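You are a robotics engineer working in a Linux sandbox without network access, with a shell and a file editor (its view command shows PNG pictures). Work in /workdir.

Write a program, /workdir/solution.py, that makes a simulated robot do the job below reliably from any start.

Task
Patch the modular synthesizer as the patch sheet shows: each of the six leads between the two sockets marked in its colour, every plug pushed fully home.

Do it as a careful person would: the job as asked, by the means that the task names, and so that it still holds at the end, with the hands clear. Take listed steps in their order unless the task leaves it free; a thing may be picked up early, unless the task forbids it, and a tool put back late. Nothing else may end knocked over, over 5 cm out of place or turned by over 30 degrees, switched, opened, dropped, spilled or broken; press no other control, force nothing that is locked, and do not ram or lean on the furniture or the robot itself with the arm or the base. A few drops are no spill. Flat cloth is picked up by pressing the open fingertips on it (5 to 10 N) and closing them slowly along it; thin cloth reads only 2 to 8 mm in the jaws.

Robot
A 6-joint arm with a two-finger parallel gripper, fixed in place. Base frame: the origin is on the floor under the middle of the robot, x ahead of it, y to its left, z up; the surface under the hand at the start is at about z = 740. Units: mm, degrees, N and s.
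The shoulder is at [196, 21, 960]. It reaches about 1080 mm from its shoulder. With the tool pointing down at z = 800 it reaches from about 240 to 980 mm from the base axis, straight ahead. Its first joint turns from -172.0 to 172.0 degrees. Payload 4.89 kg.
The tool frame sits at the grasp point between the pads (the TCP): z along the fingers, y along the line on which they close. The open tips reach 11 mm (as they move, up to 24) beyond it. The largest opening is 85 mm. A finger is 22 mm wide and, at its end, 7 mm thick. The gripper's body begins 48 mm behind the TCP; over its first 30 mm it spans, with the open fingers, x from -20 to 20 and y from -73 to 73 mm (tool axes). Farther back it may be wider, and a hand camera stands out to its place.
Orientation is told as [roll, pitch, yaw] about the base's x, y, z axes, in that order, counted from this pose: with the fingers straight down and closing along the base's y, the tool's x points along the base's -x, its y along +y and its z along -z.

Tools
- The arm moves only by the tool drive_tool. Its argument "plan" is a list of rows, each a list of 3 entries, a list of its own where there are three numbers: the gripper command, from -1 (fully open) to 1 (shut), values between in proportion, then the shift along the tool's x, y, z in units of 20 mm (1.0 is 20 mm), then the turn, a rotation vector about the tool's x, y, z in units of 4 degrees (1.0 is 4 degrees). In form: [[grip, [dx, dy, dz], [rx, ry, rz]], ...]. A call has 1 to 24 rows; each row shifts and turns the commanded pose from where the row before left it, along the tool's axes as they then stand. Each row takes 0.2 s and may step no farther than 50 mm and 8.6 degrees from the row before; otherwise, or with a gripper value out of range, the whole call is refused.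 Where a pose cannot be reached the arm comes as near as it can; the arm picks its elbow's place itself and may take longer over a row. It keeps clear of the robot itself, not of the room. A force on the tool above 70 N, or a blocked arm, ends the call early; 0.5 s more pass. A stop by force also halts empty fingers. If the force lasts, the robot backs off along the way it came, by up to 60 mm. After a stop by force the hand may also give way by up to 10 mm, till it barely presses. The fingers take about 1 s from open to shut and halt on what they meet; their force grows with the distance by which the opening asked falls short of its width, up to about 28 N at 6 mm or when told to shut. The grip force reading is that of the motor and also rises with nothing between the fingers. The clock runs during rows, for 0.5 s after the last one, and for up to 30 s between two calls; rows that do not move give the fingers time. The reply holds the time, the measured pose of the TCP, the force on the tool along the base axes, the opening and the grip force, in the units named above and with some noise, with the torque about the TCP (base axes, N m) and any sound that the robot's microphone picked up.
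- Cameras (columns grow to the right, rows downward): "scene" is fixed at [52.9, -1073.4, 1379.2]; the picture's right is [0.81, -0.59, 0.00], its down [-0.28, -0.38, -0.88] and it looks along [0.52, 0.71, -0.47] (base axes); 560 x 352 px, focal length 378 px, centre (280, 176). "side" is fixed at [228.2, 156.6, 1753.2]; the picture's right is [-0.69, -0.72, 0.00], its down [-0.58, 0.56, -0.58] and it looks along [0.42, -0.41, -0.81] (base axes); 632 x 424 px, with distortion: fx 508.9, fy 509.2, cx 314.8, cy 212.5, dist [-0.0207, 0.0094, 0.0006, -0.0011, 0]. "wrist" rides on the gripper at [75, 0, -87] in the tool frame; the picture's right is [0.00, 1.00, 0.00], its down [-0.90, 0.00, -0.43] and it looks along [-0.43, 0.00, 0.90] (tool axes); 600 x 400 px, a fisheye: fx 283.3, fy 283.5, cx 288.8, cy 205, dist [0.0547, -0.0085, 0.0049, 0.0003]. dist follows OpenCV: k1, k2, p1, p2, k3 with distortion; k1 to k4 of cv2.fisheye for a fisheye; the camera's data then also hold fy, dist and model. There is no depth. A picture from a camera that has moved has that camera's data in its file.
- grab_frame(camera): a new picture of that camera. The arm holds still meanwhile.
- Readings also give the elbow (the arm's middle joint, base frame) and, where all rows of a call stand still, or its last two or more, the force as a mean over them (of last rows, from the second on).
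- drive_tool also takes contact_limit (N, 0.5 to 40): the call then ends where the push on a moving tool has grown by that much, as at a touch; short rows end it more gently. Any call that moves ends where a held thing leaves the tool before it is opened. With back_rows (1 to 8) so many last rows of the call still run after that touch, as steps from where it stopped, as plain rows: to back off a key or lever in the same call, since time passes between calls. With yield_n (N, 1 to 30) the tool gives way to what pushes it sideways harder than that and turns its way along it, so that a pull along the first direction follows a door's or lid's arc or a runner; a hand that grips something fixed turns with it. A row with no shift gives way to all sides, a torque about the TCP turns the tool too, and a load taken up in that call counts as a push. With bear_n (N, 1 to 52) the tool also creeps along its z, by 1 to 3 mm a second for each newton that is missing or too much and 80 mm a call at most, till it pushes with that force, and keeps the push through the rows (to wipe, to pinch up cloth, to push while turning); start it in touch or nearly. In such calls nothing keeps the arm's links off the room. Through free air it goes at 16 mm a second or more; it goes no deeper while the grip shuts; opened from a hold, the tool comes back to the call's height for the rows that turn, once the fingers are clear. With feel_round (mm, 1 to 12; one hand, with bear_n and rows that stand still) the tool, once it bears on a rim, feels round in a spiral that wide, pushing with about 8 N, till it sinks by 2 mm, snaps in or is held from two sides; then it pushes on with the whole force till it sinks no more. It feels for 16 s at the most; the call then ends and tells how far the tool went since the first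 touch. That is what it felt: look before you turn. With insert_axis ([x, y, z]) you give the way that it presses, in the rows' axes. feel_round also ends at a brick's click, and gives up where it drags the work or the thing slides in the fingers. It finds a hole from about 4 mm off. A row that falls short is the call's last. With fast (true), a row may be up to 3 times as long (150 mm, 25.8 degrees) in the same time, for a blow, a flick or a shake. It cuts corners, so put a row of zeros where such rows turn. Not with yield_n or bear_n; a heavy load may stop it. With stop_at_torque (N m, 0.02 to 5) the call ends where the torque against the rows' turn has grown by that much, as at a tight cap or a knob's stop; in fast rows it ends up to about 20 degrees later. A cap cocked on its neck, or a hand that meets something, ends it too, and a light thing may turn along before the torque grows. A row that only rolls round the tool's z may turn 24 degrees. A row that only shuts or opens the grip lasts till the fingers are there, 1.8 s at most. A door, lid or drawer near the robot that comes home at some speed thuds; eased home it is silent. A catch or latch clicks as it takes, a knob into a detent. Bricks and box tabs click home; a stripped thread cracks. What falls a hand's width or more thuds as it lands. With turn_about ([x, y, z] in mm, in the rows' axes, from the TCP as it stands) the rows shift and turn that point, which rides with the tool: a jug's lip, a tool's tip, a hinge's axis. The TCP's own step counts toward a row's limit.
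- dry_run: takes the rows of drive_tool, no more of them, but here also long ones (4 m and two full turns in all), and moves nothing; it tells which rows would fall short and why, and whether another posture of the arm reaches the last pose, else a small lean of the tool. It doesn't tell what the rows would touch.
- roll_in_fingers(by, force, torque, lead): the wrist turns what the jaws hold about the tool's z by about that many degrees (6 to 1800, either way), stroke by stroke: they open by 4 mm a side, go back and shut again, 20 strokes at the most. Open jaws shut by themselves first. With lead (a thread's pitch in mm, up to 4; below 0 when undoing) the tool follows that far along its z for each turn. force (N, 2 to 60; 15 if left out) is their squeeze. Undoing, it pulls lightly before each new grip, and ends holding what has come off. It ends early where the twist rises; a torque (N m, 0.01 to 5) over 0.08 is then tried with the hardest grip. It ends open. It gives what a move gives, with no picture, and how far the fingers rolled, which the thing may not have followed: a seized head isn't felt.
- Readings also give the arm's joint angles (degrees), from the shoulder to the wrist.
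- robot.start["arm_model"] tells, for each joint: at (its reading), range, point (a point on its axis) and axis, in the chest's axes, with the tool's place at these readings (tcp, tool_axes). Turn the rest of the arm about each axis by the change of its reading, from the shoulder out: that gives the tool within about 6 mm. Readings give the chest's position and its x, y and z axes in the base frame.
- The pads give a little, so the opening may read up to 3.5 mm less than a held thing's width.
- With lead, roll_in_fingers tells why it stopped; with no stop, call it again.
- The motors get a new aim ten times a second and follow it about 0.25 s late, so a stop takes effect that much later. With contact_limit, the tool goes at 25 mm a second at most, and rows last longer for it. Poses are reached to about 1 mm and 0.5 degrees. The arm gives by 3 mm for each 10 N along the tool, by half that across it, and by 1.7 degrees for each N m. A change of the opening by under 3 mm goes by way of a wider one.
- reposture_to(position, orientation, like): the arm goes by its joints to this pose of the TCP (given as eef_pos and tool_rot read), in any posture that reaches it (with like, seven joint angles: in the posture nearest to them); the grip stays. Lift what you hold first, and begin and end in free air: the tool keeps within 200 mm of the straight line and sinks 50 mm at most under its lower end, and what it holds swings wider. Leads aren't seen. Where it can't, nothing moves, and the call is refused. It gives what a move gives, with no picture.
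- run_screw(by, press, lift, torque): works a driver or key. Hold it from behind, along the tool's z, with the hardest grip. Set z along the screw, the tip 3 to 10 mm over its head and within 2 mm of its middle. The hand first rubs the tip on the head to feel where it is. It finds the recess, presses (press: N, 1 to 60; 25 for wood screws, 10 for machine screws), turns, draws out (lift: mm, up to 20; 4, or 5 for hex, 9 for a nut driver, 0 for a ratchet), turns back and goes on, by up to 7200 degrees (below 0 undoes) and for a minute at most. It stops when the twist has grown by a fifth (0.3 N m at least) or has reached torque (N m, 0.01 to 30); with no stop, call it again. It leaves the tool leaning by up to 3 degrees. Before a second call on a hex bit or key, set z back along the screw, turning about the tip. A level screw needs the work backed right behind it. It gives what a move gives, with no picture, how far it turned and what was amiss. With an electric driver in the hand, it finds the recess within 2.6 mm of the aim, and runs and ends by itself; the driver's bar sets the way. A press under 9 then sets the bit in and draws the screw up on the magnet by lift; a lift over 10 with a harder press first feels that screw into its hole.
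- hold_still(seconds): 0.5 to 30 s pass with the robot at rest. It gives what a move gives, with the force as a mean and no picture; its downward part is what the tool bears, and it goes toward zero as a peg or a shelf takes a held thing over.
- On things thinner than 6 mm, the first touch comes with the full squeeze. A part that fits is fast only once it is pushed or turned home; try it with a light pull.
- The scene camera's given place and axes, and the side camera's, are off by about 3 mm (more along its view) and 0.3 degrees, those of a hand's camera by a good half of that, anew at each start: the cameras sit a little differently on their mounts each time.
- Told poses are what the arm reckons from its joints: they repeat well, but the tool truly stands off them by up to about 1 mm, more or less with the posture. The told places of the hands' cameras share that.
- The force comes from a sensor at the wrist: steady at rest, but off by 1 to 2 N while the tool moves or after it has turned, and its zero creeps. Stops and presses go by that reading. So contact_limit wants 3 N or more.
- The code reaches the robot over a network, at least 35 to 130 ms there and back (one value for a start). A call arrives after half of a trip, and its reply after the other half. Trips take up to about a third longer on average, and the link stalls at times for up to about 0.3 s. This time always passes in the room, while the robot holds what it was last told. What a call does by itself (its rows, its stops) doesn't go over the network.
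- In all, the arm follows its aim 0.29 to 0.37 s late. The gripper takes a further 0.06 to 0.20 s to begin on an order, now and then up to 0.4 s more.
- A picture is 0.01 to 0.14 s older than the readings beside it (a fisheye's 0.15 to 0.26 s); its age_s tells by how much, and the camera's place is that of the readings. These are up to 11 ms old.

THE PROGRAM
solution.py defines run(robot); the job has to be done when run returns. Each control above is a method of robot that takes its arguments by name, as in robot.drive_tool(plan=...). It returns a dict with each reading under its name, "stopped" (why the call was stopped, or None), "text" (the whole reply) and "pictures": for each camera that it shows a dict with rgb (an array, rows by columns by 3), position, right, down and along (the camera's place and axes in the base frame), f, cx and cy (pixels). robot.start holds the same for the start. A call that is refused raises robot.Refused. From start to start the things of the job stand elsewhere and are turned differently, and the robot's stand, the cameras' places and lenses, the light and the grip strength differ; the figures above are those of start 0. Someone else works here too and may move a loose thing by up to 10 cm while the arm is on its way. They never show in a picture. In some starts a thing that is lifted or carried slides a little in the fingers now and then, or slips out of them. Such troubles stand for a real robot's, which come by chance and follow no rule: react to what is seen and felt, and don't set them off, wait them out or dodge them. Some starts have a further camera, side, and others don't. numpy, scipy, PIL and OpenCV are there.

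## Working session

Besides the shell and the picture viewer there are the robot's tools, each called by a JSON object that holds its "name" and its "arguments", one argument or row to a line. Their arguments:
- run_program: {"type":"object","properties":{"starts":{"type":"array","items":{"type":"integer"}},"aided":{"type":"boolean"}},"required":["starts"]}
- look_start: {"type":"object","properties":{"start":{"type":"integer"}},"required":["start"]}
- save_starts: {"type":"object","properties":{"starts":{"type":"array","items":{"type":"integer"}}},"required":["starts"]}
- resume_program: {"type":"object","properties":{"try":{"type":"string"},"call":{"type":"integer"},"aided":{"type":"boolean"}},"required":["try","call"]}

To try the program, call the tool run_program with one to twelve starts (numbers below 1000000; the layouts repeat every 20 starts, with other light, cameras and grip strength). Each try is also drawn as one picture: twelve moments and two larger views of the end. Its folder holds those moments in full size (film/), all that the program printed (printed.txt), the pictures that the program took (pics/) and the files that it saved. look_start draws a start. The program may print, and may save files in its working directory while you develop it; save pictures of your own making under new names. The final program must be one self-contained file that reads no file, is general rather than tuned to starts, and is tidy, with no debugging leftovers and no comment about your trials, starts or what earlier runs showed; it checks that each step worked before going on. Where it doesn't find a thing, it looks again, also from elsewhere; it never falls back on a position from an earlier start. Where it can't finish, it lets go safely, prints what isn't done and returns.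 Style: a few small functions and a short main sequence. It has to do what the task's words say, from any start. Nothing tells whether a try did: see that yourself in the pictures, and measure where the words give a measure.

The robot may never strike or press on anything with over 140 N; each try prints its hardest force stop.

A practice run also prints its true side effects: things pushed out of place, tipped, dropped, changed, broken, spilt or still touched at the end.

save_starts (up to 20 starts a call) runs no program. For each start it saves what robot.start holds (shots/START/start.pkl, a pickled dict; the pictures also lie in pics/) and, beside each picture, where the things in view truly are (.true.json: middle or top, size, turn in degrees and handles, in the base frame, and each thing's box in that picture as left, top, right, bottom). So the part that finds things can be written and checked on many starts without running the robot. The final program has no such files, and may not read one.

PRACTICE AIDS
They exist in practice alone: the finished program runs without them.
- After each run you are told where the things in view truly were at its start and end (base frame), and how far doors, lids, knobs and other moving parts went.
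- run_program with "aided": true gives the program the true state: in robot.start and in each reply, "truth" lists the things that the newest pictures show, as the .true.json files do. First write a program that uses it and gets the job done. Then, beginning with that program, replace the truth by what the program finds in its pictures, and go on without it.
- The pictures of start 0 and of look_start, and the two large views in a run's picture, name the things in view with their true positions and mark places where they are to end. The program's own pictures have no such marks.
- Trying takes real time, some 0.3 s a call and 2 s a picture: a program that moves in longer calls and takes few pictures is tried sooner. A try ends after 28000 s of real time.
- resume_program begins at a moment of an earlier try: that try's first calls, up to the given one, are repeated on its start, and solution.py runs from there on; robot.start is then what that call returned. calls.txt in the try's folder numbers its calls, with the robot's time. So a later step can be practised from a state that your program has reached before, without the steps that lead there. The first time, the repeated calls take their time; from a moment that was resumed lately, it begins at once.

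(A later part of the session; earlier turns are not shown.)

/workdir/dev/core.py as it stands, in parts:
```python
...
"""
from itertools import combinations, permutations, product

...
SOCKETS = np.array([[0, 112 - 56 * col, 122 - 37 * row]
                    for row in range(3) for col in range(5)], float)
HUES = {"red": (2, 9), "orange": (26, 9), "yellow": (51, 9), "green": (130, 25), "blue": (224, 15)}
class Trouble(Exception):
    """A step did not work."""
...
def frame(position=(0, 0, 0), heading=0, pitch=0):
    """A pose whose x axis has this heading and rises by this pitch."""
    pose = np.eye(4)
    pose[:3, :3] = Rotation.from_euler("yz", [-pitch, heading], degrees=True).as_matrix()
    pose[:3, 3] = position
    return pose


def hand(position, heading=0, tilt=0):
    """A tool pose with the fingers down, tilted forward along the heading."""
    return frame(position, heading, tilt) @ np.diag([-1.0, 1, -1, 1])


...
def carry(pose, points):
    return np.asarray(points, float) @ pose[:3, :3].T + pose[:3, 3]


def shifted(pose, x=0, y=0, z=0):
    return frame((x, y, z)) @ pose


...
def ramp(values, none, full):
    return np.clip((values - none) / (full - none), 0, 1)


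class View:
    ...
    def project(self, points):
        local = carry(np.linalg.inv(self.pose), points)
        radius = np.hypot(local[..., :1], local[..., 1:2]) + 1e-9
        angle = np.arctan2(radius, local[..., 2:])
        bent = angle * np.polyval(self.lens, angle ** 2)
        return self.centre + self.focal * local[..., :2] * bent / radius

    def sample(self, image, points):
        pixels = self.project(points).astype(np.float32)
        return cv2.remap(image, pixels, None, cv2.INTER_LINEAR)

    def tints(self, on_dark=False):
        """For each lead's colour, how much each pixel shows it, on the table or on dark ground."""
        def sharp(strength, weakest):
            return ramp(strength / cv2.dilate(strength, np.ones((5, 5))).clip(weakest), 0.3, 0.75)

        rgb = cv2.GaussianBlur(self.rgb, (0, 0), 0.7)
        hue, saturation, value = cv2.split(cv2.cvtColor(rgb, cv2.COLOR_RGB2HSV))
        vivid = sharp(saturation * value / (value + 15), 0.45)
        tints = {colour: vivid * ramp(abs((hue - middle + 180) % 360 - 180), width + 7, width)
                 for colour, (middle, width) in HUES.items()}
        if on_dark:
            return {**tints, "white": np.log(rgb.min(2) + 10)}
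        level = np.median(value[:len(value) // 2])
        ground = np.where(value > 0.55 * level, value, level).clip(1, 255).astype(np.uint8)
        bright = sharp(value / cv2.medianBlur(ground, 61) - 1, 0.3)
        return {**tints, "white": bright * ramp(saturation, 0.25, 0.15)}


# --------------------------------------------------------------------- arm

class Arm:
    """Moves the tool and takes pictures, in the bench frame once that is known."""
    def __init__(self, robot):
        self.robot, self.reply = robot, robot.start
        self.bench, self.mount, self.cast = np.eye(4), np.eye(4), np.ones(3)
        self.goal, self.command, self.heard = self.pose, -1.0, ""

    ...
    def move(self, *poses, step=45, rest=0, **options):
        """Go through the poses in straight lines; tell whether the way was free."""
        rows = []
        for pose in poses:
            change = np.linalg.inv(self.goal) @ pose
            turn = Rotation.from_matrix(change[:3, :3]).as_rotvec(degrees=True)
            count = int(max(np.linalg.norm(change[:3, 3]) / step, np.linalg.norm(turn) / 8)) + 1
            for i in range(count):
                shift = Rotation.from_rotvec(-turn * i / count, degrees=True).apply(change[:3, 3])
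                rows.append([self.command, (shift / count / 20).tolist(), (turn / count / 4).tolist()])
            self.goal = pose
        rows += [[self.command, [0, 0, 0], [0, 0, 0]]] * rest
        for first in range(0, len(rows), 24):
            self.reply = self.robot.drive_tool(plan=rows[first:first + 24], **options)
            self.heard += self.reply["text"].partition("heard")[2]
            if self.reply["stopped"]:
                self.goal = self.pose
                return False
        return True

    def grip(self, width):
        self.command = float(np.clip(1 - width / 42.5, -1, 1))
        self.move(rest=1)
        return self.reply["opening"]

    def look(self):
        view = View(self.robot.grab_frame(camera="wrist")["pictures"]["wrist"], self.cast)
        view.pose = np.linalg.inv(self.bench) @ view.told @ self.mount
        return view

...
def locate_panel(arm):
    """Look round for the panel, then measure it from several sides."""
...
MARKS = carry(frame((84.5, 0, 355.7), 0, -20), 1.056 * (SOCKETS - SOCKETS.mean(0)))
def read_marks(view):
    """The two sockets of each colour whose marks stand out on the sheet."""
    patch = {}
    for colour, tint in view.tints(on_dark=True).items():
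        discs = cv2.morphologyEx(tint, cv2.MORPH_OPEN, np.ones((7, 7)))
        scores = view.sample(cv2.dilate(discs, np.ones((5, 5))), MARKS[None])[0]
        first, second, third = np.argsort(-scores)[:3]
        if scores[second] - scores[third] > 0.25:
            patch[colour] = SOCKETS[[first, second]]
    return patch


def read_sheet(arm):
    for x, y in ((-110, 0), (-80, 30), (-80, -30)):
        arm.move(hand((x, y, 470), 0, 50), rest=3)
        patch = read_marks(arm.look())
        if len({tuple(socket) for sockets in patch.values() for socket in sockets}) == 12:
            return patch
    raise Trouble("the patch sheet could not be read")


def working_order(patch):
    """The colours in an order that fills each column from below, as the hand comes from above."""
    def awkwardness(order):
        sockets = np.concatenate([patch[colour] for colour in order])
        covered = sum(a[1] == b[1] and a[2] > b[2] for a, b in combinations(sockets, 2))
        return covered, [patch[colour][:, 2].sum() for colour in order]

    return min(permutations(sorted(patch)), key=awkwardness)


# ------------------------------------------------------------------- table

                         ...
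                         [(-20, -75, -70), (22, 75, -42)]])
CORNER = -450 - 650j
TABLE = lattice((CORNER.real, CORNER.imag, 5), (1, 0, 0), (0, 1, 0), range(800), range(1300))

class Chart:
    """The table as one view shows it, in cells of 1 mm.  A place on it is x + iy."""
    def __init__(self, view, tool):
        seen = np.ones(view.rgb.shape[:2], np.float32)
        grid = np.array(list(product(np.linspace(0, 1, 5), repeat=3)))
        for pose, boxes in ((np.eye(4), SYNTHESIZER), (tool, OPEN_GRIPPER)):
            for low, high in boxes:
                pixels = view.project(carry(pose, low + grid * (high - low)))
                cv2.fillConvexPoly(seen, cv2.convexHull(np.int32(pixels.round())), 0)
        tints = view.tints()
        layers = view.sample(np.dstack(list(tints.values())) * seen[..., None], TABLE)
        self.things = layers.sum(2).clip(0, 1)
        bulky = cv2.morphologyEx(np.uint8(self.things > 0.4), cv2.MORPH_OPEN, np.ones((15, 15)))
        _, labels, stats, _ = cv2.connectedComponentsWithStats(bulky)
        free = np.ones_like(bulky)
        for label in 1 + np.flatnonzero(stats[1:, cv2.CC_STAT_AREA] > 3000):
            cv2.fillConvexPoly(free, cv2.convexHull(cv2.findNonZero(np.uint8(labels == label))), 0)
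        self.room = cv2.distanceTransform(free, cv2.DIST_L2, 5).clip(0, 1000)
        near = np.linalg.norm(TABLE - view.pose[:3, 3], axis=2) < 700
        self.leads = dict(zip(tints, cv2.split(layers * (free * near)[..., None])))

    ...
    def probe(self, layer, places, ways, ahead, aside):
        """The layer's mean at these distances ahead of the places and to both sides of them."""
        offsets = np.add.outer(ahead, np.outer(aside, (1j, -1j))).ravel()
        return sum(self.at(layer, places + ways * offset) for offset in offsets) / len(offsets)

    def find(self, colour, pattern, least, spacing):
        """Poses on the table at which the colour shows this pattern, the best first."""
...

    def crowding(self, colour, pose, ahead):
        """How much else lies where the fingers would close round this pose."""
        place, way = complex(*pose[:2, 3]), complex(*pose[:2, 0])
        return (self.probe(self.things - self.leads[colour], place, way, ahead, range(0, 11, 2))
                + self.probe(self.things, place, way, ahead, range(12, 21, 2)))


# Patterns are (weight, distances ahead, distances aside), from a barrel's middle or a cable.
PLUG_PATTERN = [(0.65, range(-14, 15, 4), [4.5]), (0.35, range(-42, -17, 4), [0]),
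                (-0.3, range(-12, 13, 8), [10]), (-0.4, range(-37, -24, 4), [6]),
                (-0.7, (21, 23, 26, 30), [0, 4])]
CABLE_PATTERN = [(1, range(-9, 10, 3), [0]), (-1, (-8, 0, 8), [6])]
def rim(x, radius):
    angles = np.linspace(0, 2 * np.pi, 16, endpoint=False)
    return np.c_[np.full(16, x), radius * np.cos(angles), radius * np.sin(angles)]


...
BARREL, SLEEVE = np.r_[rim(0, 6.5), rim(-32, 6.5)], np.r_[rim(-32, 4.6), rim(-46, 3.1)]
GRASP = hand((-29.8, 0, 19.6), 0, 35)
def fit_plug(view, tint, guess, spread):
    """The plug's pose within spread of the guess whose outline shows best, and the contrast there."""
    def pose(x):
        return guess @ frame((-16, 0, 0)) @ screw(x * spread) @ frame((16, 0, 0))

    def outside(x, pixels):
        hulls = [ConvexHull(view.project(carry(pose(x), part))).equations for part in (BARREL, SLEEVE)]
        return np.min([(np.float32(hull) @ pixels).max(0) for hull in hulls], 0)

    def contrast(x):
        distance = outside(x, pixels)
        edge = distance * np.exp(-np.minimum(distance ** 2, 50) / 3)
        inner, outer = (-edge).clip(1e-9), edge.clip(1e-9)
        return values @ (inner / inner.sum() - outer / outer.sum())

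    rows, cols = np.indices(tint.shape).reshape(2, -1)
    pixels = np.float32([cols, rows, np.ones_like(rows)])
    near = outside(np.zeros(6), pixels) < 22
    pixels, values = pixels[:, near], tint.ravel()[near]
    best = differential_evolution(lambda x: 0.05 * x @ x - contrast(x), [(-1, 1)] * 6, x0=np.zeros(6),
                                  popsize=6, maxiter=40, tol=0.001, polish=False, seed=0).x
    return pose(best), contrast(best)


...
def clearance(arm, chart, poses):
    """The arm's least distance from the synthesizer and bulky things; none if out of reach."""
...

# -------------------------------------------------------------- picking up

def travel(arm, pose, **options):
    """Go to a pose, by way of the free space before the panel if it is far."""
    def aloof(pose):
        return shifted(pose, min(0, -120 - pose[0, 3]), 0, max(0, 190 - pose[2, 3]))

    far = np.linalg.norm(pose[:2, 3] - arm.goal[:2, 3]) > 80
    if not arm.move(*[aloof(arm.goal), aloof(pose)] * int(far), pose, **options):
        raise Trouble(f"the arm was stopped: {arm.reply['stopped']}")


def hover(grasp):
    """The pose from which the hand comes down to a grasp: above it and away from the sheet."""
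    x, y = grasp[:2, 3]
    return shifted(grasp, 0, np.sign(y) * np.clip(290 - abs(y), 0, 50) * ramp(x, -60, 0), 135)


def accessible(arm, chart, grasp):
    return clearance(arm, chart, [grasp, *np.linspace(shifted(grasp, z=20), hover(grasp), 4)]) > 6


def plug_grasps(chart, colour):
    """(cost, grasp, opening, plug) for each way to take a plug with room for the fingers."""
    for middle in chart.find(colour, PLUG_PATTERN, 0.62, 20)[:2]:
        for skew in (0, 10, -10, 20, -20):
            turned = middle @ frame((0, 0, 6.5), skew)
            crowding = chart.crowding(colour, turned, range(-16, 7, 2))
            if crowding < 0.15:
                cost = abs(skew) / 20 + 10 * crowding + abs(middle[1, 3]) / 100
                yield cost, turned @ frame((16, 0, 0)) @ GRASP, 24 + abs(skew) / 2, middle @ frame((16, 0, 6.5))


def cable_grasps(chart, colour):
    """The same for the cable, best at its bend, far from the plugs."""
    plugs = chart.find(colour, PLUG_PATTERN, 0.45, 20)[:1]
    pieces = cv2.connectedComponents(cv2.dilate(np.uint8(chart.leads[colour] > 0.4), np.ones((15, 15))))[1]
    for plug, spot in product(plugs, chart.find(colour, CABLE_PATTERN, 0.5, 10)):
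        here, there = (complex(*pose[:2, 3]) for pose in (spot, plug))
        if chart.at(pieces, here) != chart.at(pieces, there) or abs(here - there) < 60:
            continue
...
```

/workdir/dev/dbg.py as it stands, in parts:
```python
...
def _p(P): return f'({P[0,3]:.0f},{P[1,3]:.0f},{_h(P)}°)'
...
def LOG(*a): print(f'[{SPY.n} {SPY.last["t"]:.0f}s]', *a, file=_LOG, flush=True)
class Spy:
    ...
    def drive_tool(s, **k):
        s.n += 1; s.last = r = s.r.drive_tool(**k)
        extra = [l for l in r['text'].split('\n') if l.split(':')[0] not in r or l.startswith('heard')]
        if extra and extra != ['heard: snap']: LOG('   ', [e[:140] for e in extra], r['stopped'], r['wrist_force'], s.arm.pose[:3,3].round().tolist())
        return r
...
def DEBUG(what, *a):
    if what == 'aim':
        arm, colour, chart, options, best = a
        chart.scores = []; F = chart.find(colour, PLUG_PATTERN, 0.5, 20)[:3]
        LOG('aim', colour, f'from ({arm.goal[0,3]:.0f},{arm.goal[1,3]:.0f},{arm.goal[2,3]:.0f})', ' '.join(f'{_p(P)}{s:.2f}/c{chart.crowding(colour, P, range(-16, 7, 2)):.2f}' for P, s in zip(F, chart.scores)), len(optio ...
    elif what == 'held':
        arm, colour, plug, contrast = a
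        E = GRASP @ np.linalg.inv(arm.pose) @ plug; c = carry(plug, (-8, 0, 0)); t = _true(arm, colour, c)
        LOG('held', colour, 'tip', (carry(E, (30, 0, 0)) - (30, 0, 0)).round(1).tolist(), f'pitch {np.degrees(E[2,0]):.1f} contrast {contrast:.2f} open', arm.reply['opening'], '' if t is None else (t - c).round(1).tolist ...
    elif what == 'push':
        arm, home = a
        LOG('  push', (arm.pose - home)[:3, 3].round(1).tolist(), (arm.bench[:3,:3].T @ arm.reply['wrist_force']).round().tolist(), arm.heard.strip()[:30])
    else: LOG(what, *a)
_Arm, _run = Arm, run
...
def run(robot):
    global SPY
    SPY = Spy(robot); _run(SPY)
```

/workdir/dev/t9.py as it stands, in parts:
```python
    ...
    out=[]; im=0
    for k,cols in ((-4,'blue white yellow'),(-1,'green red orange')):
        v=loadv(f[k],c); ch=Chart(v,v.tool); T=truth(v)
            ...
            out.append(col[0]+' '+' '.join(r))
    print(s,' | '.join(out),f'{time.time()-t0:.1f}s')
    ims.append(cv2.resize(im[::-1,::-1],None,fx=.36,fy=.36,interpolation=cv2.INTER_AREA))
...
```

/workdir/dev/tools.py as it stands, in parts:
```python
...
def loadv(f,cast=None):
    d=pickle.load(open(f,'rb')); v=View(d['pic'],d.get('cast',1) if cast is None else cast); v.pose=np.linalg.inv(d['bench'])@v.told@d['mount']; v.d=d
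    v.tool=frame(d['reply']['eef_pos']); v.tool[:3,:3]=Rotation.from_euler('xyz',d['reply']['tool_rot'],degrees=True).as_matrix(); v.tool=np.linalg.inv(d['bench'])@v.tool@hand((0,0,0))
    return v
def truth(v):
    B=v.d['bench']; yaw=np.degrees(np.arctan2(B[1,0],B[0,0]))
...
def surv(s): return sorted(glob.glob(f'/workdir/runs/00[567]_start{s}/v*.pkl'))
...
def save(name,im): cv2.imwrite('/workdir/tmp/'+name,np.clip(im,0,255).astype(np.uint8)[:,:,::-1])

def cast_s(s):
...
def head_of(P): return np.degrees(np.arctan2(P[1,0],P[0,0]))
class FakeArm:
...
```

View /workdir/runs/009_start12/film.png

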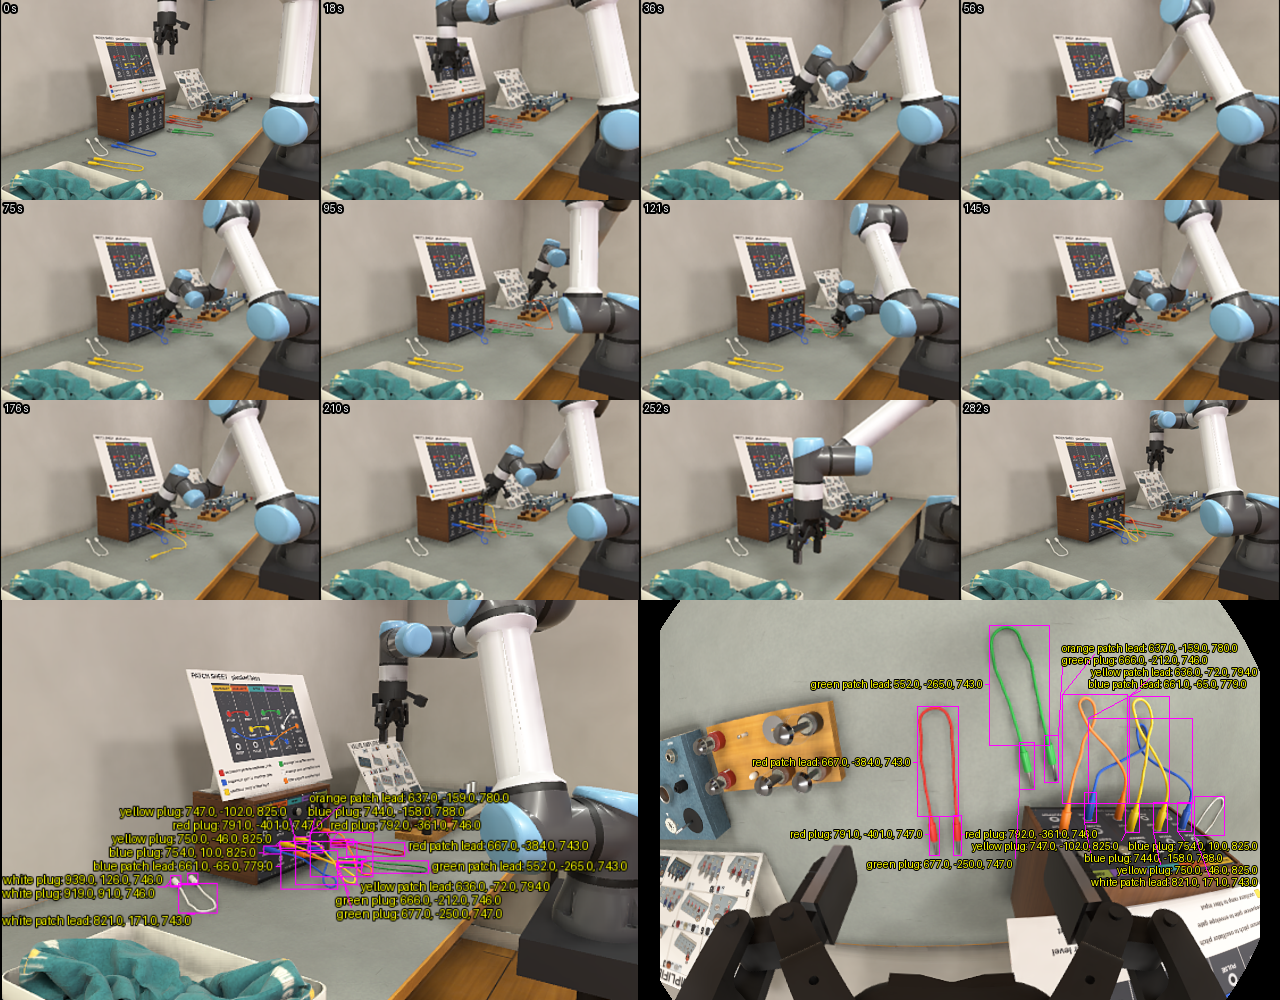

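```bash
cd /workdir && sed -n '72,92p' runs/009_start6/calls.txt | cut -c1-220; cat > dev/t11.py <<'EOF'
from tools import *
import re
def held(run):
    return [(f'{run}/v{int(m[1]):03d}.pkl',m[2]) for l in open(run+'/log.txt') if (m:=re.match(r'\[(\d+) \d+s\] held (\w+)',l))]
PIN=np.r_[rim(0,3.2),rim(27,3.2),rim(30,1)]
def crop(v,col,P,z=4):
    c=v.project(carry(v.tool@np.linalg.inv(GRASP),(-16,0,0))).round().astype(int); out=[]
    for k,img in enumerate((255*(v.rgb/255)**.7,np.dstack([v.tints(True)[col]*(255 if col!='white' else 45)]*3))):
        im=cv2.resize(img[c[1]-45:c[1]+45,c[0]-25:c[0]+25],None,fx=z,fy=z,interpolation=cv2.INTER_CUBIC).clip(0,255).astype(np.uint8)
        for p in (BARREL,SLEEVE,PIN)*k:
            q=(v.project(carry(P,p))-c+(25,45)+.5)*z-.5; cv2.polylines(im,[cv2.convexHull(q.round().astype(np.int32))],True,(255,0,0))
        out.append(im[::-1,::-1])
    return np.vstack(out)
if __name__=='__main__':
  ims=[]
  for f,col in held('runs/009_start12')[:7]+held('runs/009_start17')[:2]:
    v=loadv(f); P,q=fit_plug(v,v.tints(True)[col],v.tool@np.linalg.inv(GRASP),(0,3,8,0,20,2)); ims.append(crop(v,col,P))
    print([t[3] for t in truth(v) if t[0]==col and t[1][2]>150])
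  save('a.png',np.hstack(ims))
  for n in (73,75,78,81,87): v=loadv(f'runs/009_start6/v{n:03d}.pkl'); print(n,v.tool[:3,3].round(),head_of(v.tool@hand((0,0,0))).round(),v.d['reply']['joint angles'],v.d['reply']['stopped'])
EOF
python3 dev/t11.py
```

```text
72 129.7 s drive_tool
73 129.7 s grab_frame
74 135.0 s drive_tool
75 135.1 s grab_frame
76 137.9 s drive_tool
77 138.8 s drive_tool
78 138.9 s grab_frame
79 140.2 s drive_tool
80 141.2 s drive_tool
81 141.2 s grab_frame
82 144.3 s drive_tool
83 146.3 s drive_tool
84 147.6 s drive_tool
85 149.8 s drive_tool
86 153.9 s drive_tool
87 154.0 s grab_frame
88 158.2 s drive_tool
89 160.1 s drive_tool
90 162.1 s drive_tool
91 163.0 s drive_tool
92 164.0 s drive_tool
[90]
[90]
[]
[]
[]
[]
[90]
[90]
[92]
73 [ -19. -329.  290.] 0.0 [-32.2, 66.1, 0.0, 2.9, 69.3, 89.9, -32.3] None
75 [-225. -104.  160.] 92.0 [-35.3, 28.2, 0.0, 91.9, 97.3, 62.7, -132.9] None
78 [-223. -106.  161.] 149.0 [-25.4, 39.6, 0.0, 69.9, 74.8, 87.3, -175.1] None
81 [-223. -106.  160.] 149.0 [-25.2, 39.7, 0.0, 69.7, 74.7, 87.5, -175.4] None
87 [-230.   33.  184.] 62.0 [-25.6, 14.9, 0.0, 114.6, 131.4, 55.6, -86.9] None
```

View /workdir/tmp/a.png

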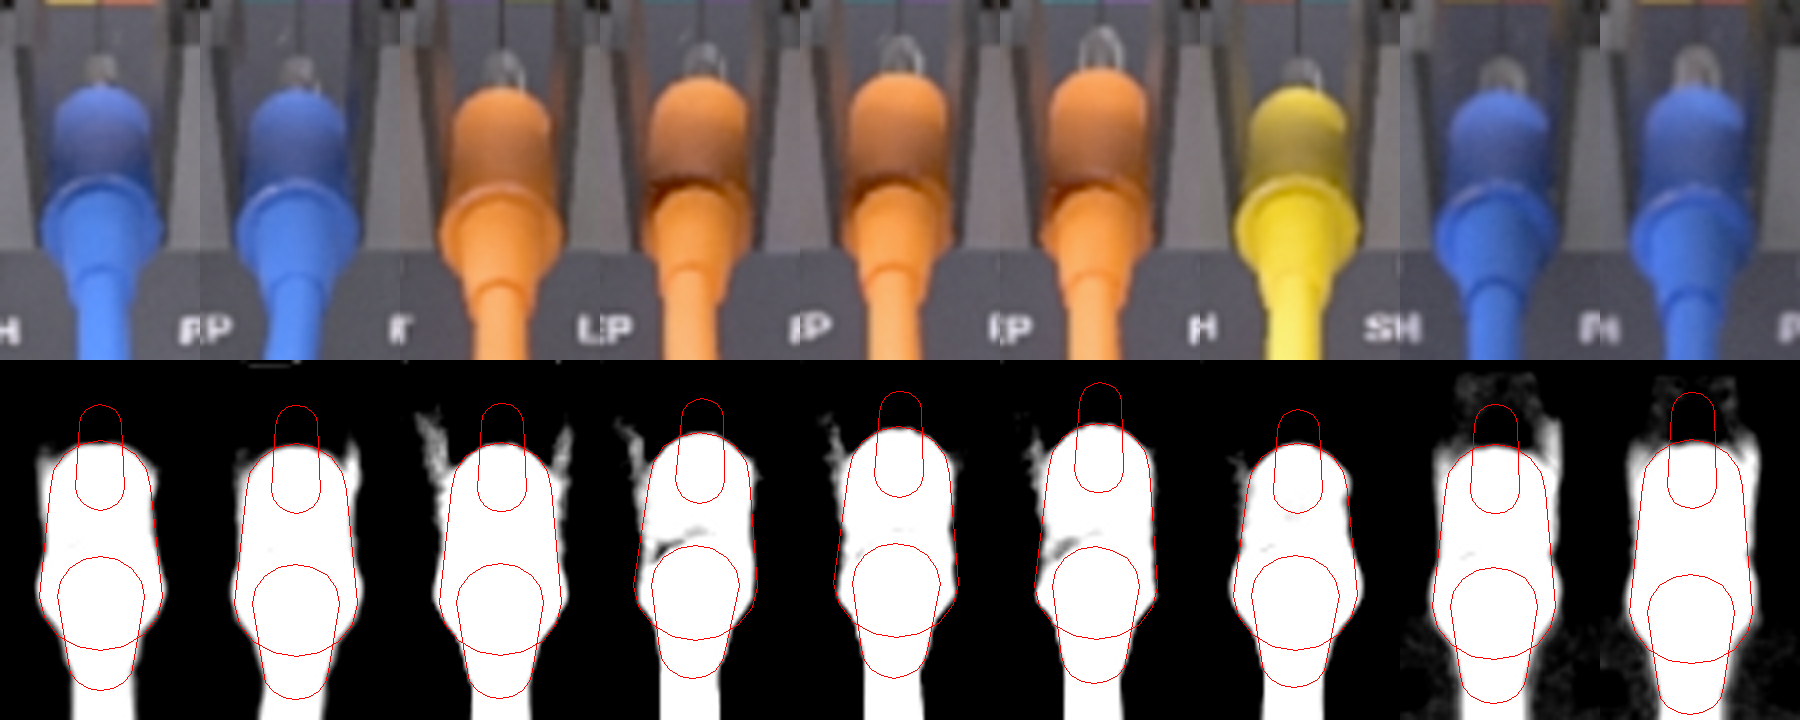

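```bash
cd /workdir && python3 - <<'EOF'
s=open('dev/core.py').read()
a=s.index('    def tints(self'); b=s.index('# --------------------------------------------------------------------- arm')
s=s[:a]+'''    def tints(self, on_dark=False):
        """For each lead's colour, how much each pixel shows it, on the table or on dark ground."""
        def sharp(strength, weakest):
            return ramp(strength / cv2.dilate(strength, np.ones((5, 5))).clip(weakest), 0.3, 0.75)

        rgb = cv2.GaussianBlur(self.rgb, (0, 0), 0.7)
        hue, saturation, value = cv2.split(cv2.cvtColor(rgb, cv2.COLOR_RGB2HSV))
        level = np.median(value[:len(value) // 2])
        if on_dark:
            vivid, pale = value * saturation / level, value * (1 - saturation) / level
        else:
            ground = np.where(value > 0.55 * level, value, level).clip(1, 255).astype(np.uint8)
            vivid = sharp(saturation * value / (value + 15), 0.45)
            pale = sharp(value / cv2.medianBlur(ground, 61) - 1, 0.3) * ramp(saturation, 0.25, 0.15)
        return {"white": pale, **{colour: vivid * ramp(abs((hue - middle + 180) % 360 - 180), width + 7, width)
                                  for colour, (middle, width) in HUES.items()}}


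'''+s[b:]
s=s.replace('''    pixels, values = pixels[:, near], tint.ravel()[near]
''','''    pixels, values = pixels[:, near], tint.ravel()[near]
    values = values / max(np.percentile(values, 90), 0.5)
''')
open('dev/core.py','w').write(s)
EOF
cat > dev/t12.py <<'EOF'
from t11 import *
L=held('runs/009_start12')+held('runs/009_start17')+held('runs/009_start6')
L=[(loadv(f),c) for f,c in L]+[(loadv(sorted(glob.glob(f'runs/008_start{s}/v*.pkl'))[k],cast_s(s)),'white') for s in (0,8,17) for k in (-1,-10)]
for v,col in L:
    P,q=fit_plug(v,v.tints(True)[col],v.tool@np.linalg.inv(GRASP),(0,3,8,0,20,2)); E=GRASP@np.linalg.inv(v.tool)@P
    print(col,(carry(E,(30,0,0))-(30,0,0)).round(1),np.degrees(E[2,0]).round(1),q.round(2),[((t[1]-carry(P,(-8,0,0))).round(1).tolist(),t[3]-90) for t in truth(v) if t[0]==col and np.linalg.norm(t[1]-P[:3,3])<20])
EOF
python3 dev/t12.py
```

```text
blue [-0.  -0.2  0.2] -0.2 0.4 [([0.7, 0.3, -1.2], 0)]
blue [-0.  -0.  -0.1] 0.2 0.42 [([-0.3, 0.6, -0.6], 0)]
orange [-0.  -0.2  0.8] 1.5 0.52 []
orange [-0.  -0.4  1.9] 0.4 0.47 []
orange [-0.  -0.1  2.5] 1.0 0.48 []
orange [-0.  -0.4  4. ] 2.6 0.5 []
yellow [-0.  -0.1 -0.2] -0.5 0.53 [([-0.1, 0.5, -0.1], 0)]
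yellow [-0.  -0.2  1.7] 2.1 0.54 [([-0.3, 0.2, -0.2], 2)]
yellow [-0.  -0.2 -0.2] 0.2 0.55 [([-1.0, -0.1, -0.6], 0)]
blue [-0.  -0.1 -0.5] 0.2 0.43 [([-0.8, -0.1, 0.5], 0)]
blue [-0.   0.3  1.3] 2.3 0.43 [([-1.4, -0.3, -0.0], 2)]
blue [-0.1 -0.   2.4] 4.0 0.43 [([-0.9, -0.4, 0.4], 3)]
blue [-0.  -0.5  0.5] 0.1 0.39 [([0.5, 0.0, -1.1], 0)]
blue [-0.  -0.4  0.7] -0.2 0.38 [([0.9, 1.0, -1.2], 0)]
orange [-0. -1. -2.] 0.4 0.48 []
orange [-0.  -0.8 -2.5] 0.2 0.48 []
orange [-0.3 -0.3 -3.1] -6.6 0.03 []
white [-0.  -0.4 -0.9] -0.6 0.36 [([0.7, 0.1, 0.2], 0)]
white [-0.  -0.3 -0.8] -0.5 0.4 [([0.8, 0.6, 0.3], -35)]
white [-0.   1.6 -0.3] 1.4 0.31 [([-0.6, -2.0, 1.3], 1)]
white [-0.   1.7 -0.6] 1.1 0.28 [([-0.7, -1.5, 1.9], -35)]
white [-0.  -0.3 -1.8] -1.6 0.32 [([0.4, 0.4, -0.6], -1)]
white [-0.   0.  -1.9] -2.6 0.25 [([0.5, 0.2, -1.6], -36)]
```

```bash
cd /workdir && python3 - <<'EOF'
s=open('dev/core.py').read()
def rep(a,b,n=1):
    global s
    assert a in s,a
    s=s.replace(a,b,n)
def between(a,b,new):
    global s
    i=s.index(a); j=s.index(b,i) if b else len(s)
    s=s[:i]+new+s[j:]
rep('''                return False
        return True

    def grip(self, width):
        self.command = float(np.clip(1 - width / 42.5, -1, 1))
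        self.move(rest=1)
''','''                return False
        if rest > 1:
            self.goal = self.pose
        return True

    def grip(self, width):
        self.width = width
        self.move(rest=1)
''')
rep('self.goal, self.command, self.heard = self.pose, -1.0, ""','self.goal, self.width, self.heard = self.pose, 85, ""')
rep('''        rows = []
        for pose in poses:''','''        rows, grip = [], 1 - self.width / 42.5
        for pose in poses:''')
s=s.replace('[self.command, ','[grip, ')
rep('''        if scores[second] - scores[third] > 0.25:
            patch[colour] = SOCKETS[[first, second]]''','''        if scores[third] < 0.75 * scores[second]:
            patch[colour] = {int(first), int(second)}''')
rep('''len({tuple(socket) for sockets in patch.values() for socket in sockets}) == 12''','''len(set().union(*patch.values())) == 12''')
between('def working_order','# ------------------------------------------------------------------- table','''def is_above(socket, other):
    return socket < other and socket % 5 == other % 5


def working_order(patch):
    """The colours in an order that fills each column from below, as the hand comes from above."""
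    def awkwardness(order):
        sockets = [socket for colour in order for socket in patch[colour]]
        covered = sum(is_above(*pair) for pair in combinations(sockets, 2))
        return covered, [SOCKETS[list(patch[colour]), 2].sum() for colour in order]

    return min(permutations(sorted(patch)), key=awkwardness)


''')
rep('''        free = np.ones_like(bulky)
''','''        free = np.uint8(abs(TABLE[..., 1]) < 490)
''')
rep('CORNER = -450 - 650j','CORNER = -410 - 600j')
rep('range(800), range(1300)','range(760), range(1200)')
rep('''        near = np.linalg.norm(TABLE - view.pose[:3, 3], axis=2) < 700
''','''        x, y, z = (view.pose[:3, 3] - TABLE).T
        near = (np.hypot(x, 1.6 * y) < 1.45 * z).T
''')
between('    def crowding','# Patterns are','''    def crowding(self, colour, pose):
        """How much else lies on the lead, and how much beside it, where the fingers would close."""
        place, way, ahead = complex(*pose[:2, 3]), complex(*pose[:2, 0]), range(-14, 9, 2)
        return (self.probe(self.things - self.leads[colour], place, way, ahead, (0, 2, 4)),
                self.probe(self.things, place, way, ahead, range(10, 21, 2)))


''')
between('# -------------------------------------------------------------- picking up',None,'''# -------------------------------------------------------------- picking up

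Hold = namedtuple("Hold", "cost grasp opening plug way")


def travel(arm, pose, **options):
    """Go to a pose; if it is far, facing ahead through the free space before the panel."""
    def aloof(pose):
        return shifted(pose, min(0, -120 - pose[0, 3]), 0, max(0, 190 - pose[2, 3]))

    way = [aloof(arm.goal), aloof(pose)]
    if pose[:3, 1] @ arm.goal[:3, 1] < -0.5:
        way.insert(1, hand((way[0] + way[1])[:3, 3] / 2, 0, 20))
    elif np.linalg.norm(pose[:2, 3] - arm.goal[:2, 3]) < 80:
        way = []
    arm.go(*way, pose, **options)


def hover(grasp):
    """The pose from which the hand comes down to a grasp: above it and away from the sheet."""
    x, y = grasp[:2, 3]
    return shifted(grasp, 0, np.sign(y) * np.clip(290 - abs(y), 0, 50) * ramp(x, -60, 0), 135)


def is_over(arm, grasp):
    change = np.linalg.inv(arm.goal) @ hover(grasp)
    return np.linalg.norm(change[:3, 3]) < 25 and np.trace(change) > 3.85


def accessible(arm, chart, hold):
    descent = np.linspace(shifted(hold.grasp, z=20), hover(hold.grasp), 4)
    return clearance(arm, chart, [hold.grasp, *descent, *hold.way]) > 6


def plug_holds(chart, colour, middle):
    """Holds on a plug: those fit for plugging it in, and upright ones for laying it better."""
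    plug = middle @ frame((16, 0, 6.5))
    x, y = middle[:2, 3]
    for skew in (0, 10, -10, 20, -20):
        turned = middle @ frame((0, 0, 6.5), skew)
        over, beside = chart.crowding(colour, turned)
        if over > 0.1:
            continue
        cost, opening = abs(skew) / 20 + 5 * beside + abs(y) / 100, 24 + abs(skew) / 2
        yield Hold(cost, turned @ frame((16, 0, 0)) @ GRASP, opening, plug, [])
        turn = np.clip(-np.degrees(np.arctan2(middle[1, 0], middle[0, 0])), -90, 90)
        better = frame((np.clip(x, -200, -140), np.clip(y, -280, 280), 4), turn) @ frame((-x, -y, 0))
        for heading in (0, 180):
            grasp = turned @ hand((0, 0, 18), heading)
            way = [shifted(grasp, z=60), shifted(better @ grasp, z=60), better @ grasp]
            yield Hold(cost + 10, grasp, opening, plug, way)


def cable_holds(chart, colour, spot):
    """Holds on a cable, best at its near end, for drawing the lead out to the open table."""
    x, y = spot[:2, 3]
    back, out = max(-220, -300 - x), np.sign(y) * np.clip(abs(y), 260, 300) - y
    for heading, skew in product((0, 180), (0, 25, -25)):
        turned = spot @ frame(heading=heading + skew)
        cost = 40 + abs(skew) / 40 + 20 * sum(chart.crowding(colour, turned)) + x / 30 - turned[0, 0] / 2
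        for tilt in (0, 15, 30):
            grasp = turned @ hand((-11 + tilt / 4, 0, 0), 0, tilt) @ frame((-11, 0, -24))
            way = [shifted(grasp, *step) for step in
                   ((0, out / 2, 25), (back / 3, out, 40), (back, out, 40), (back, out, 8))]
            yield Hold(cost + tilt / 40, grasp, 20 + abs(skew) / 3, None, way)


def holds(chart, colour, may_tow):
    plugs = chart.find(colour, PLUG_PATTERN, 0.74, 20)[:2]
    for middle in plugs:
        yield from plug_holds(chart, colour, middle)
    for spot in chart.find(colour, CABLE_PATTERN, 0.5, 10) if may_tow else []:
        if all(np.linalg.norm((spot - middle)[:3, 3]) > 50 for middle in plugs):
            yield from cable_holds(chart, colour, spot)


def aim(arm, colour, may_tow):
    """Hover over the best hold in sight, and return it as seen from there."""
    for _ in range(4):
        view = arm.look()
        chart = Chart(view, arm.pose)
        options = sorted(holds(chart, colour, may_tow), key=lambda hold: hold.cost - 2 * is_over(arm, hold.grasp))
        hold = next((hold for hold in options if accessible(arm, chart, hold)), None)
        DEBUG("aim", arm, colour, chart, options, hold)
        if hold is None:
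            return None
        if not is_over(arm, hold.grasp):
            travel(arm, hover(hold.grasp), rest=2)
        elif hold.plug is None:
            return hold
        else:
            plug, _ = fit_plug(view, view.tints()[colour], hold.plug, (8, 4, 0, 0, 0, 8))
            return hold._replace(grasp=plug @ np.linalg.inv(hold.plug) @ hold.grasp)


def search(arm, colour, side, may_tow):
    """Look over the table, first on this side, for a hold on a lead."""
    arm.width = 85
    for x, y, z in ((-120, 270, 320), (-120, -270, 320), (-160, 0, 320), (-20, 330, 280), (-20, -330, 280)):
        travel(arm, hand((x, y * side, z)), rest=2)
        hold = aim(arm, colour, may_tow)
        if hold:
            return hold


def take(arm, hold):
    """Come down to the table and shut the fingers on the lead."""
    arm.width = hold.opening
    arm.go(shifted(hold.grasp, z=20), step=25)
    arm.move(shifted(hold.grasp, z=-0.5), step=4, contact_limit=8)
    thickness = arm.grip(0)
    DEBUG("took", thickness, arm.pose[2, 3].round(1), arm.reply["wrist_force"][2])
    if not (1 < thickness < 7 if hold.plug is None else 11.5 < thickness < 13.8):
        arm.grip(hold.opening)
        arm.move(shifted(hold.grasp, z=20), hover(hold.grasp))
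        raise Trouble("the fingers missed the lead")


def lay_down(arm, *way):
    """Carry what the hand holds along this way to the table and let go of it."""
    if arm.move(*way[:-1], shifted(way[-1], z=25), step=20):
        arm.move(way[-1], contact_limit=6)
    arm.grip(24)
    arm.move(shifted(arm.goal, z=20), hover(arm.goal))


def free_hand(arm, side):
    """Lay a plug that is still in the hand on the table before the panel."""
    if arm.width == 0 and arm.reply["opening"] > 2:
        place = hand((-220, np.clip(arm.goal[1, 3] + 120 * side, -250, 250), 32), 45 * side, 35)
        lay_down(arm, shifted(place, z=160), place)


# ------------------------------------------------------------- plugging in

def lay_out(arm, side, lifted):
    """Carry a lead's first plug so that the other comes to lie beside the panel's front."""
    if lifted:
        x, y = arm.goal[:2, 3]
        arm.go(hand((min(x, -120), y, 200), 0, 20), hand((-120, y, 480), 0, 20),
               hand((-90, 300 * side, 480), 0, 20), step=25, rest=8)
        arm.go(hand((-90, 300 * side, 390), 0, 20), hand((-90, 150 * side, 320), 0, 30), step=15)
    else:
        arm.go(hand((-230, 240 * side, 190), 0, 20), step=25)


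def line_up(arm, colour, socket, side):
    """See how the plug sits in the fingers; return the tool's pose with the plug home."""
    travel(arm, frame((-56, np.clip(SOCKETS[socket, 1] + 28 * side, -84, 84), 168)) @ GRASP, step=30, rest=2)
    view = arm.look()
    plug, contrast = fit_plug(view, view.tints(on_dark=True)[colour],
                              arm.pose @ np.linalg.inv(GRASP), (0, 3, 8, 0, 20, 2))
    DEBUG("held", arm, colour, plug, contrast)
    grasp = np.linalg.inv(plug) @ arm.pose
    if contrast < 0.15 or abs(plug[2, 0]) > 0.2 or not 11.5 < arm.reply["opening"] < 13.8:
        raise Trouble("the plug sits badly in the fingers")
    return frame(SOCKETS[socket]) @ grasp


def insert(arm, colour, socket, side):
    """Push the held plug into the socket till it snaps home, and let go of it."""
    for lift in (0, 0, 1.5, -1.5):
        home = shifted(line_up(arm, colour, socket, side), z=lift)
        arm.go(shifted(home, -56, 0, 168 - SOCKETS[socket, 2]), shifted(home, -45), shifted(home, -35), step=25)
        if arm.move(shifted(home, -22), step=1.7, contact_limit=7):
            break
        arm.go(shifted(home, -56), step=15)
    else:
        raise Trouble("the pin did not find its socket")
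    arm.heard = ""
    for beyond in (5, 7, 9, 11):
        arm.move(shifted(home, beyond), step=4, contact_limit=25)
        DEBUG("push", arm, home)
        if "snap" in arm.heard:
            break
    arm.move(arm.pose)
    arm.grip(26)
    arm.go(arm.goal @ frame((0, 0, -60)), step=20)
    if "snap" not in arm.heard:
        unplug(arm, socket)
        raise Trouble("the plug did not snap home")


def unplug(arm, socket):
    grasp = frame(SOCKETS[socket]) @ GRASP
    arm.width = 26
    travel(arm, grasp @ frame((0, 0, -100)))
    arm.go(grasp @ frame((0, 0, -25)), step=25)
    arm.move(grasp, contact_limit=8)
    arm.grip(0)
    arm.go(shifted(grasp, -45), step=5)
    arm.go(shifted(grasp, -60), shifted(grasp, -60, 0, 168 - SOCKETS[socket, 2]), step=25)


def plug_one(arm, colour, sockets, done, side, tangled):
    """Take the next step toward plugging in a lead; return the side on which it lies."""
    is_first = not sockets & done
    hold = search(arm, colour, side, may_tow=is_first)
    if hold:
        side = 1 if hold.grasp[1, 3] > 0 else -1
        take(arm, hold)
        if hold.way:
            lay_down(arm, *hold.way)
            return side
        arm.go(shifted(arm.goal, z=20), hover(hold.grasp), step=25)
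    elif is_first:
        raise Trouble("the lead was not found")
    else:
        seated, = sockets & done
        done.remove(seated)
        unplug(arm, seated)
        is_first = tangled = True
    if is_first:
        lay_out(arm, side, tangled)
    socket = max(sockets - done, key=lambda socket: (side * SOCKETS[socket, 1], socket))
    insert(arm, colour, socket, side)
    done.add(socket)
    return side


def patch_lead(arm, colour, sockets, done, side):
    tangled = False
    for _ in range(12):
        if sockets <= done:
            return side
        try:
            side = plug_one(arm, colour, sockets, done, side, tangled)
        except Trouble as trouble:
            print(f"{colour} lead: {trouble}; trying again")
            tangled = tangled or arm.width == 0
            free_hand(arm, side)
    raise Trouble(f"the {colour} lead could not be plugged in")


def run(robot):
    arm = Arm(robot)
    locate_panel(arm)
    patch = read_sheet(arm)
    done, side = set(), 1
    for colour in working_order(patch):
        side = patch_lead(arm, colour, patch[colour], done, side)
    arm.width = 85
    for y in (150, 0, -150):
        travel(arm, hand((-60, y, 250), -y / 5, 0), rest=2)
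        arm.look()
''')
rep('''    def grip(self, width):''','''    def go(self, *poses, **options):
        if not self.move(*poses, **options):
            raise Trouble(f"the arm was stopped ({self.reply['stopped']})")

    def grip(self, width):''')
rep('from itertools','from collections import namedtuple\nfrom itertools')
open('dev/core.py','w').write(s)
s=open('dev/dbg.py').read()
rep("if extra and extra != ['heard: snap']:","if r['stopped'] or extra and extra != ['heard: snap']:")
rep("F = chart.find(colour, PLUG_PATTERN, 0.5, 20)[:3]","F = chart.find(colour, PLUG_PATTERN, 0.68, 20)[:3]")
rep("/c{chart.crowding(colour, P, range(-16, 7, 2)):.2f}'","/' + '%.1f,%.1f' % chart.crowding(colour, P)")
rep("len(options), '->', best and _p(best[1] @ hand((0,0,0))))","'->', best and _p(best[1] @ hand((0,0,0))) + (' CABLE' if best.plug is None else ' TURN' if best.way else ''))")
rep("    SPY = Spy(robot); _run(SPY)","""    SPY = Spy(robot)
    try: _run(SPY)
    except Trouble as t: print('TROUBLE', t)
    T = [carry(np.linalg.inv(SPY.arm.bench), t['centre']) for t in SPY.frame.get('truth') or [] if t['name'].endswith(' plug')]
    LOG('END', [round(float(t[0]), 1) for t in T], 'cpu', round(time.process_time()))
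import builtins
def print(*a): builtins.print(*a); LOG('PRINT', *a)""")
open('dev/dbg.py','w').write(s)
EOF
cat > dev/t13.py <<'EOF'
from tools import *
import core
for s in range(20):
    f=surv(s); c=cast_s(s); t0=time.time(); out=[]
    v=loadv(f[-3],c); p=read_marks(v); assert p=={'red':{0,1},'green':{2,3},'yellow':{6,7},'white':{8,4},'blue':{5,13},'orange':{12,9}},p
    r=[]
    for col,t in v.tints(True).items():
        sc=np.sort(v.sample(cv2.dilate(cv2.morphologyEx(t,cv2.MORPH_OPEN,np.ones((7,7))),np.ones((5,5))),MARKS[None])[0]); r.append(sc[-3]/sc[-2])
    for k,cols in ((-4,'blue white yellow'),(-1,'green red orange')):
        v=loadv(f[k],c); ch=Chart(v,v.tool); arm=FakeArm(s,v)
        for col in cols.split():
            h=next((h for h in sorted(holds(ch,col,True),key=lambda h:h.cost) if accessible(arm,ch,h)),None)
            out.append(col[0]+(' NONE' if h is None else f" {'CAB' if h.plug is None else 'TURN' if h.way else ''}({h.grasp[0,3]:.0f},{h.grasp[1,3]:.0f},{head_of(h.grasp@hand((0,0,0))):.0f},t{np.degrees(np.arccos(-h.grasp[2,2])):.0f})"))
    print(s,'%.2f'%max(r),' '.join(out).replace(',t35',''),f'{time.time()-t0:.1f}s')
print(working_order(p))
EOF
python3 dev/t13.py; cat dev/core.py dev/dbg.py > solution.py
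```

```text
0 0.36 b (59,223,-14) w (39,315,-12) y CAB(94,306,16,tnan) g (14,-220,0) r (110,-289,32) o TURN(-22,-362,-172,t0) 3.2s
1 0.42 b CAB(-58,230,36,t0) w CAB(76,266,12,t0) y (-14,344,0) g (30,-233,4) r CAB(-8,-290,-68,t0) o (59,-348,-16) 3.3s
2 0.33 b (41,217,-14) w CAB(-30,248,-68,t0) y (134,393,4) g (163,-228,24) r (6,-266,0) o (99,-397,22) 3.1s
3 0.35 b (-10,226,-8) w CAB(-14,374,60,t0) y (-90,282,0) g (69,-225,20) r (156,-256,8) o (54,-373,4) 3.2s
4 0.39 b CAB(-12,260,-60,t0) w (59,219,-20) y (164,323,-4) g (-10,-225,4) r CAB(-34,-165,52,t30) o (101,-370,-24) 3.4s
5 0.36 b CAB(-144,166,-52,t0) w CAB(-98,240,-52,t0) y (152,222,-28) g (30,-242,0) r (131,-243,12) o (75,-344,16) 3.5s
6 0.35 b (-100,65,4) w (114,283,-30) y (129,423,12) g (53,-236,24) r (-41,-255,12) o (0,-353,-4) 3.5s
7 0.37 b (45,221,-20) w (113,301,12) y (134,355,4) g (26,-241,4) r (152,-232,26) o (148,-369,-4) 4.0s
8 0.37 b NONE w (53,243,12) y (18,355,4) g (63,-226,18) r CAB(80,-251,9,t30) o CAB(-154,-373,-127,t30) 4.5s
9 0.36 b (51,221,-20) w (182,300,-10) y (29,370,-16) g (44,-222,10) r (70,-255,-4) o (131,-374,-36) 4.0s
10 0.37 b (44,220,-10) w (-12,254,8) y (170,349,4) g (82,-262,8) r CAB(2,-190,68,t30) o (178,-392,-28) 4.1s
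11 0.39 b (73,221,-20) w (94,297,-4) y (132,378,0) g CAB(-44,-156,71,t30) r (20,-249,4) o (135,-317,-12) 3.8s
12 0.43 b (0,217,4) w CAB(-20,296,-68,t0) y (-47,357,20) g (-101,-121,20) r (30,-259,4) o (82,-363,4) 3.8s
13 0.37 b CAB(-96,170,-40,t0) w CAB(-4,254,68,t0) y (-14,362,-8) g (77,-227,20) r (92,-254,0) o (167,-351,20) 4.4s
14 0.34 b (-96,164,-8) w (35,295,20) y CAB(-43,187,-20,t15) g (-105,-179,12) r (4,-257,4) o (62,-369,-32) 4.9s
15 0.39 b (-48,183,-4) w (59,253,12) y (141,358,18) g (-92,-156,-28) r (18,-252,0) o (8,-341,6) 3.7s
16 0.38 b (20,220,-10) w (140,248,-8) y CAB(-4,310,36,t0) g (12,-223,4) r (142,-253,6) o (-58,-350,-8) 3.7s
17 0.38 b (18,222,-2) w (-7,276,-16) y CAB(-16,350,0,t0) g (10,-224,8) r NONE o (17,-345,-20) 3.5s
18 0.36 b (103,223,-20) w (154,304,-28) y (70,385,-32) g (141,-256,16) r (-48,-199,-4) o (45,-371,-12) 3.6s
19 0.40 b (39,222,-16) w (2,252,0) y (-5,346,-16) g (-4,-222,0) r (49,-259,12) o (-46,-357,-4) 3.4s
('blue', 'orange', 'yellow', 'white', 'green', 'red')/workdir/dev/t13.py:13: RuntimeWarning: invalid value encountered in arccos
  out.append(col[0]+(' NONE' if h is None else f" {'CAB' if h.plug is None else 'TURN' if h.way else ''}({h.grasp[0,3]:.0f},{h.grasp[1,3]:.0f},{head_of(h.grasp@hand((0,0,0))):.0f},t{np.degrees(np.arccos(-h.grasp[2,2])):.0f})"))
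```

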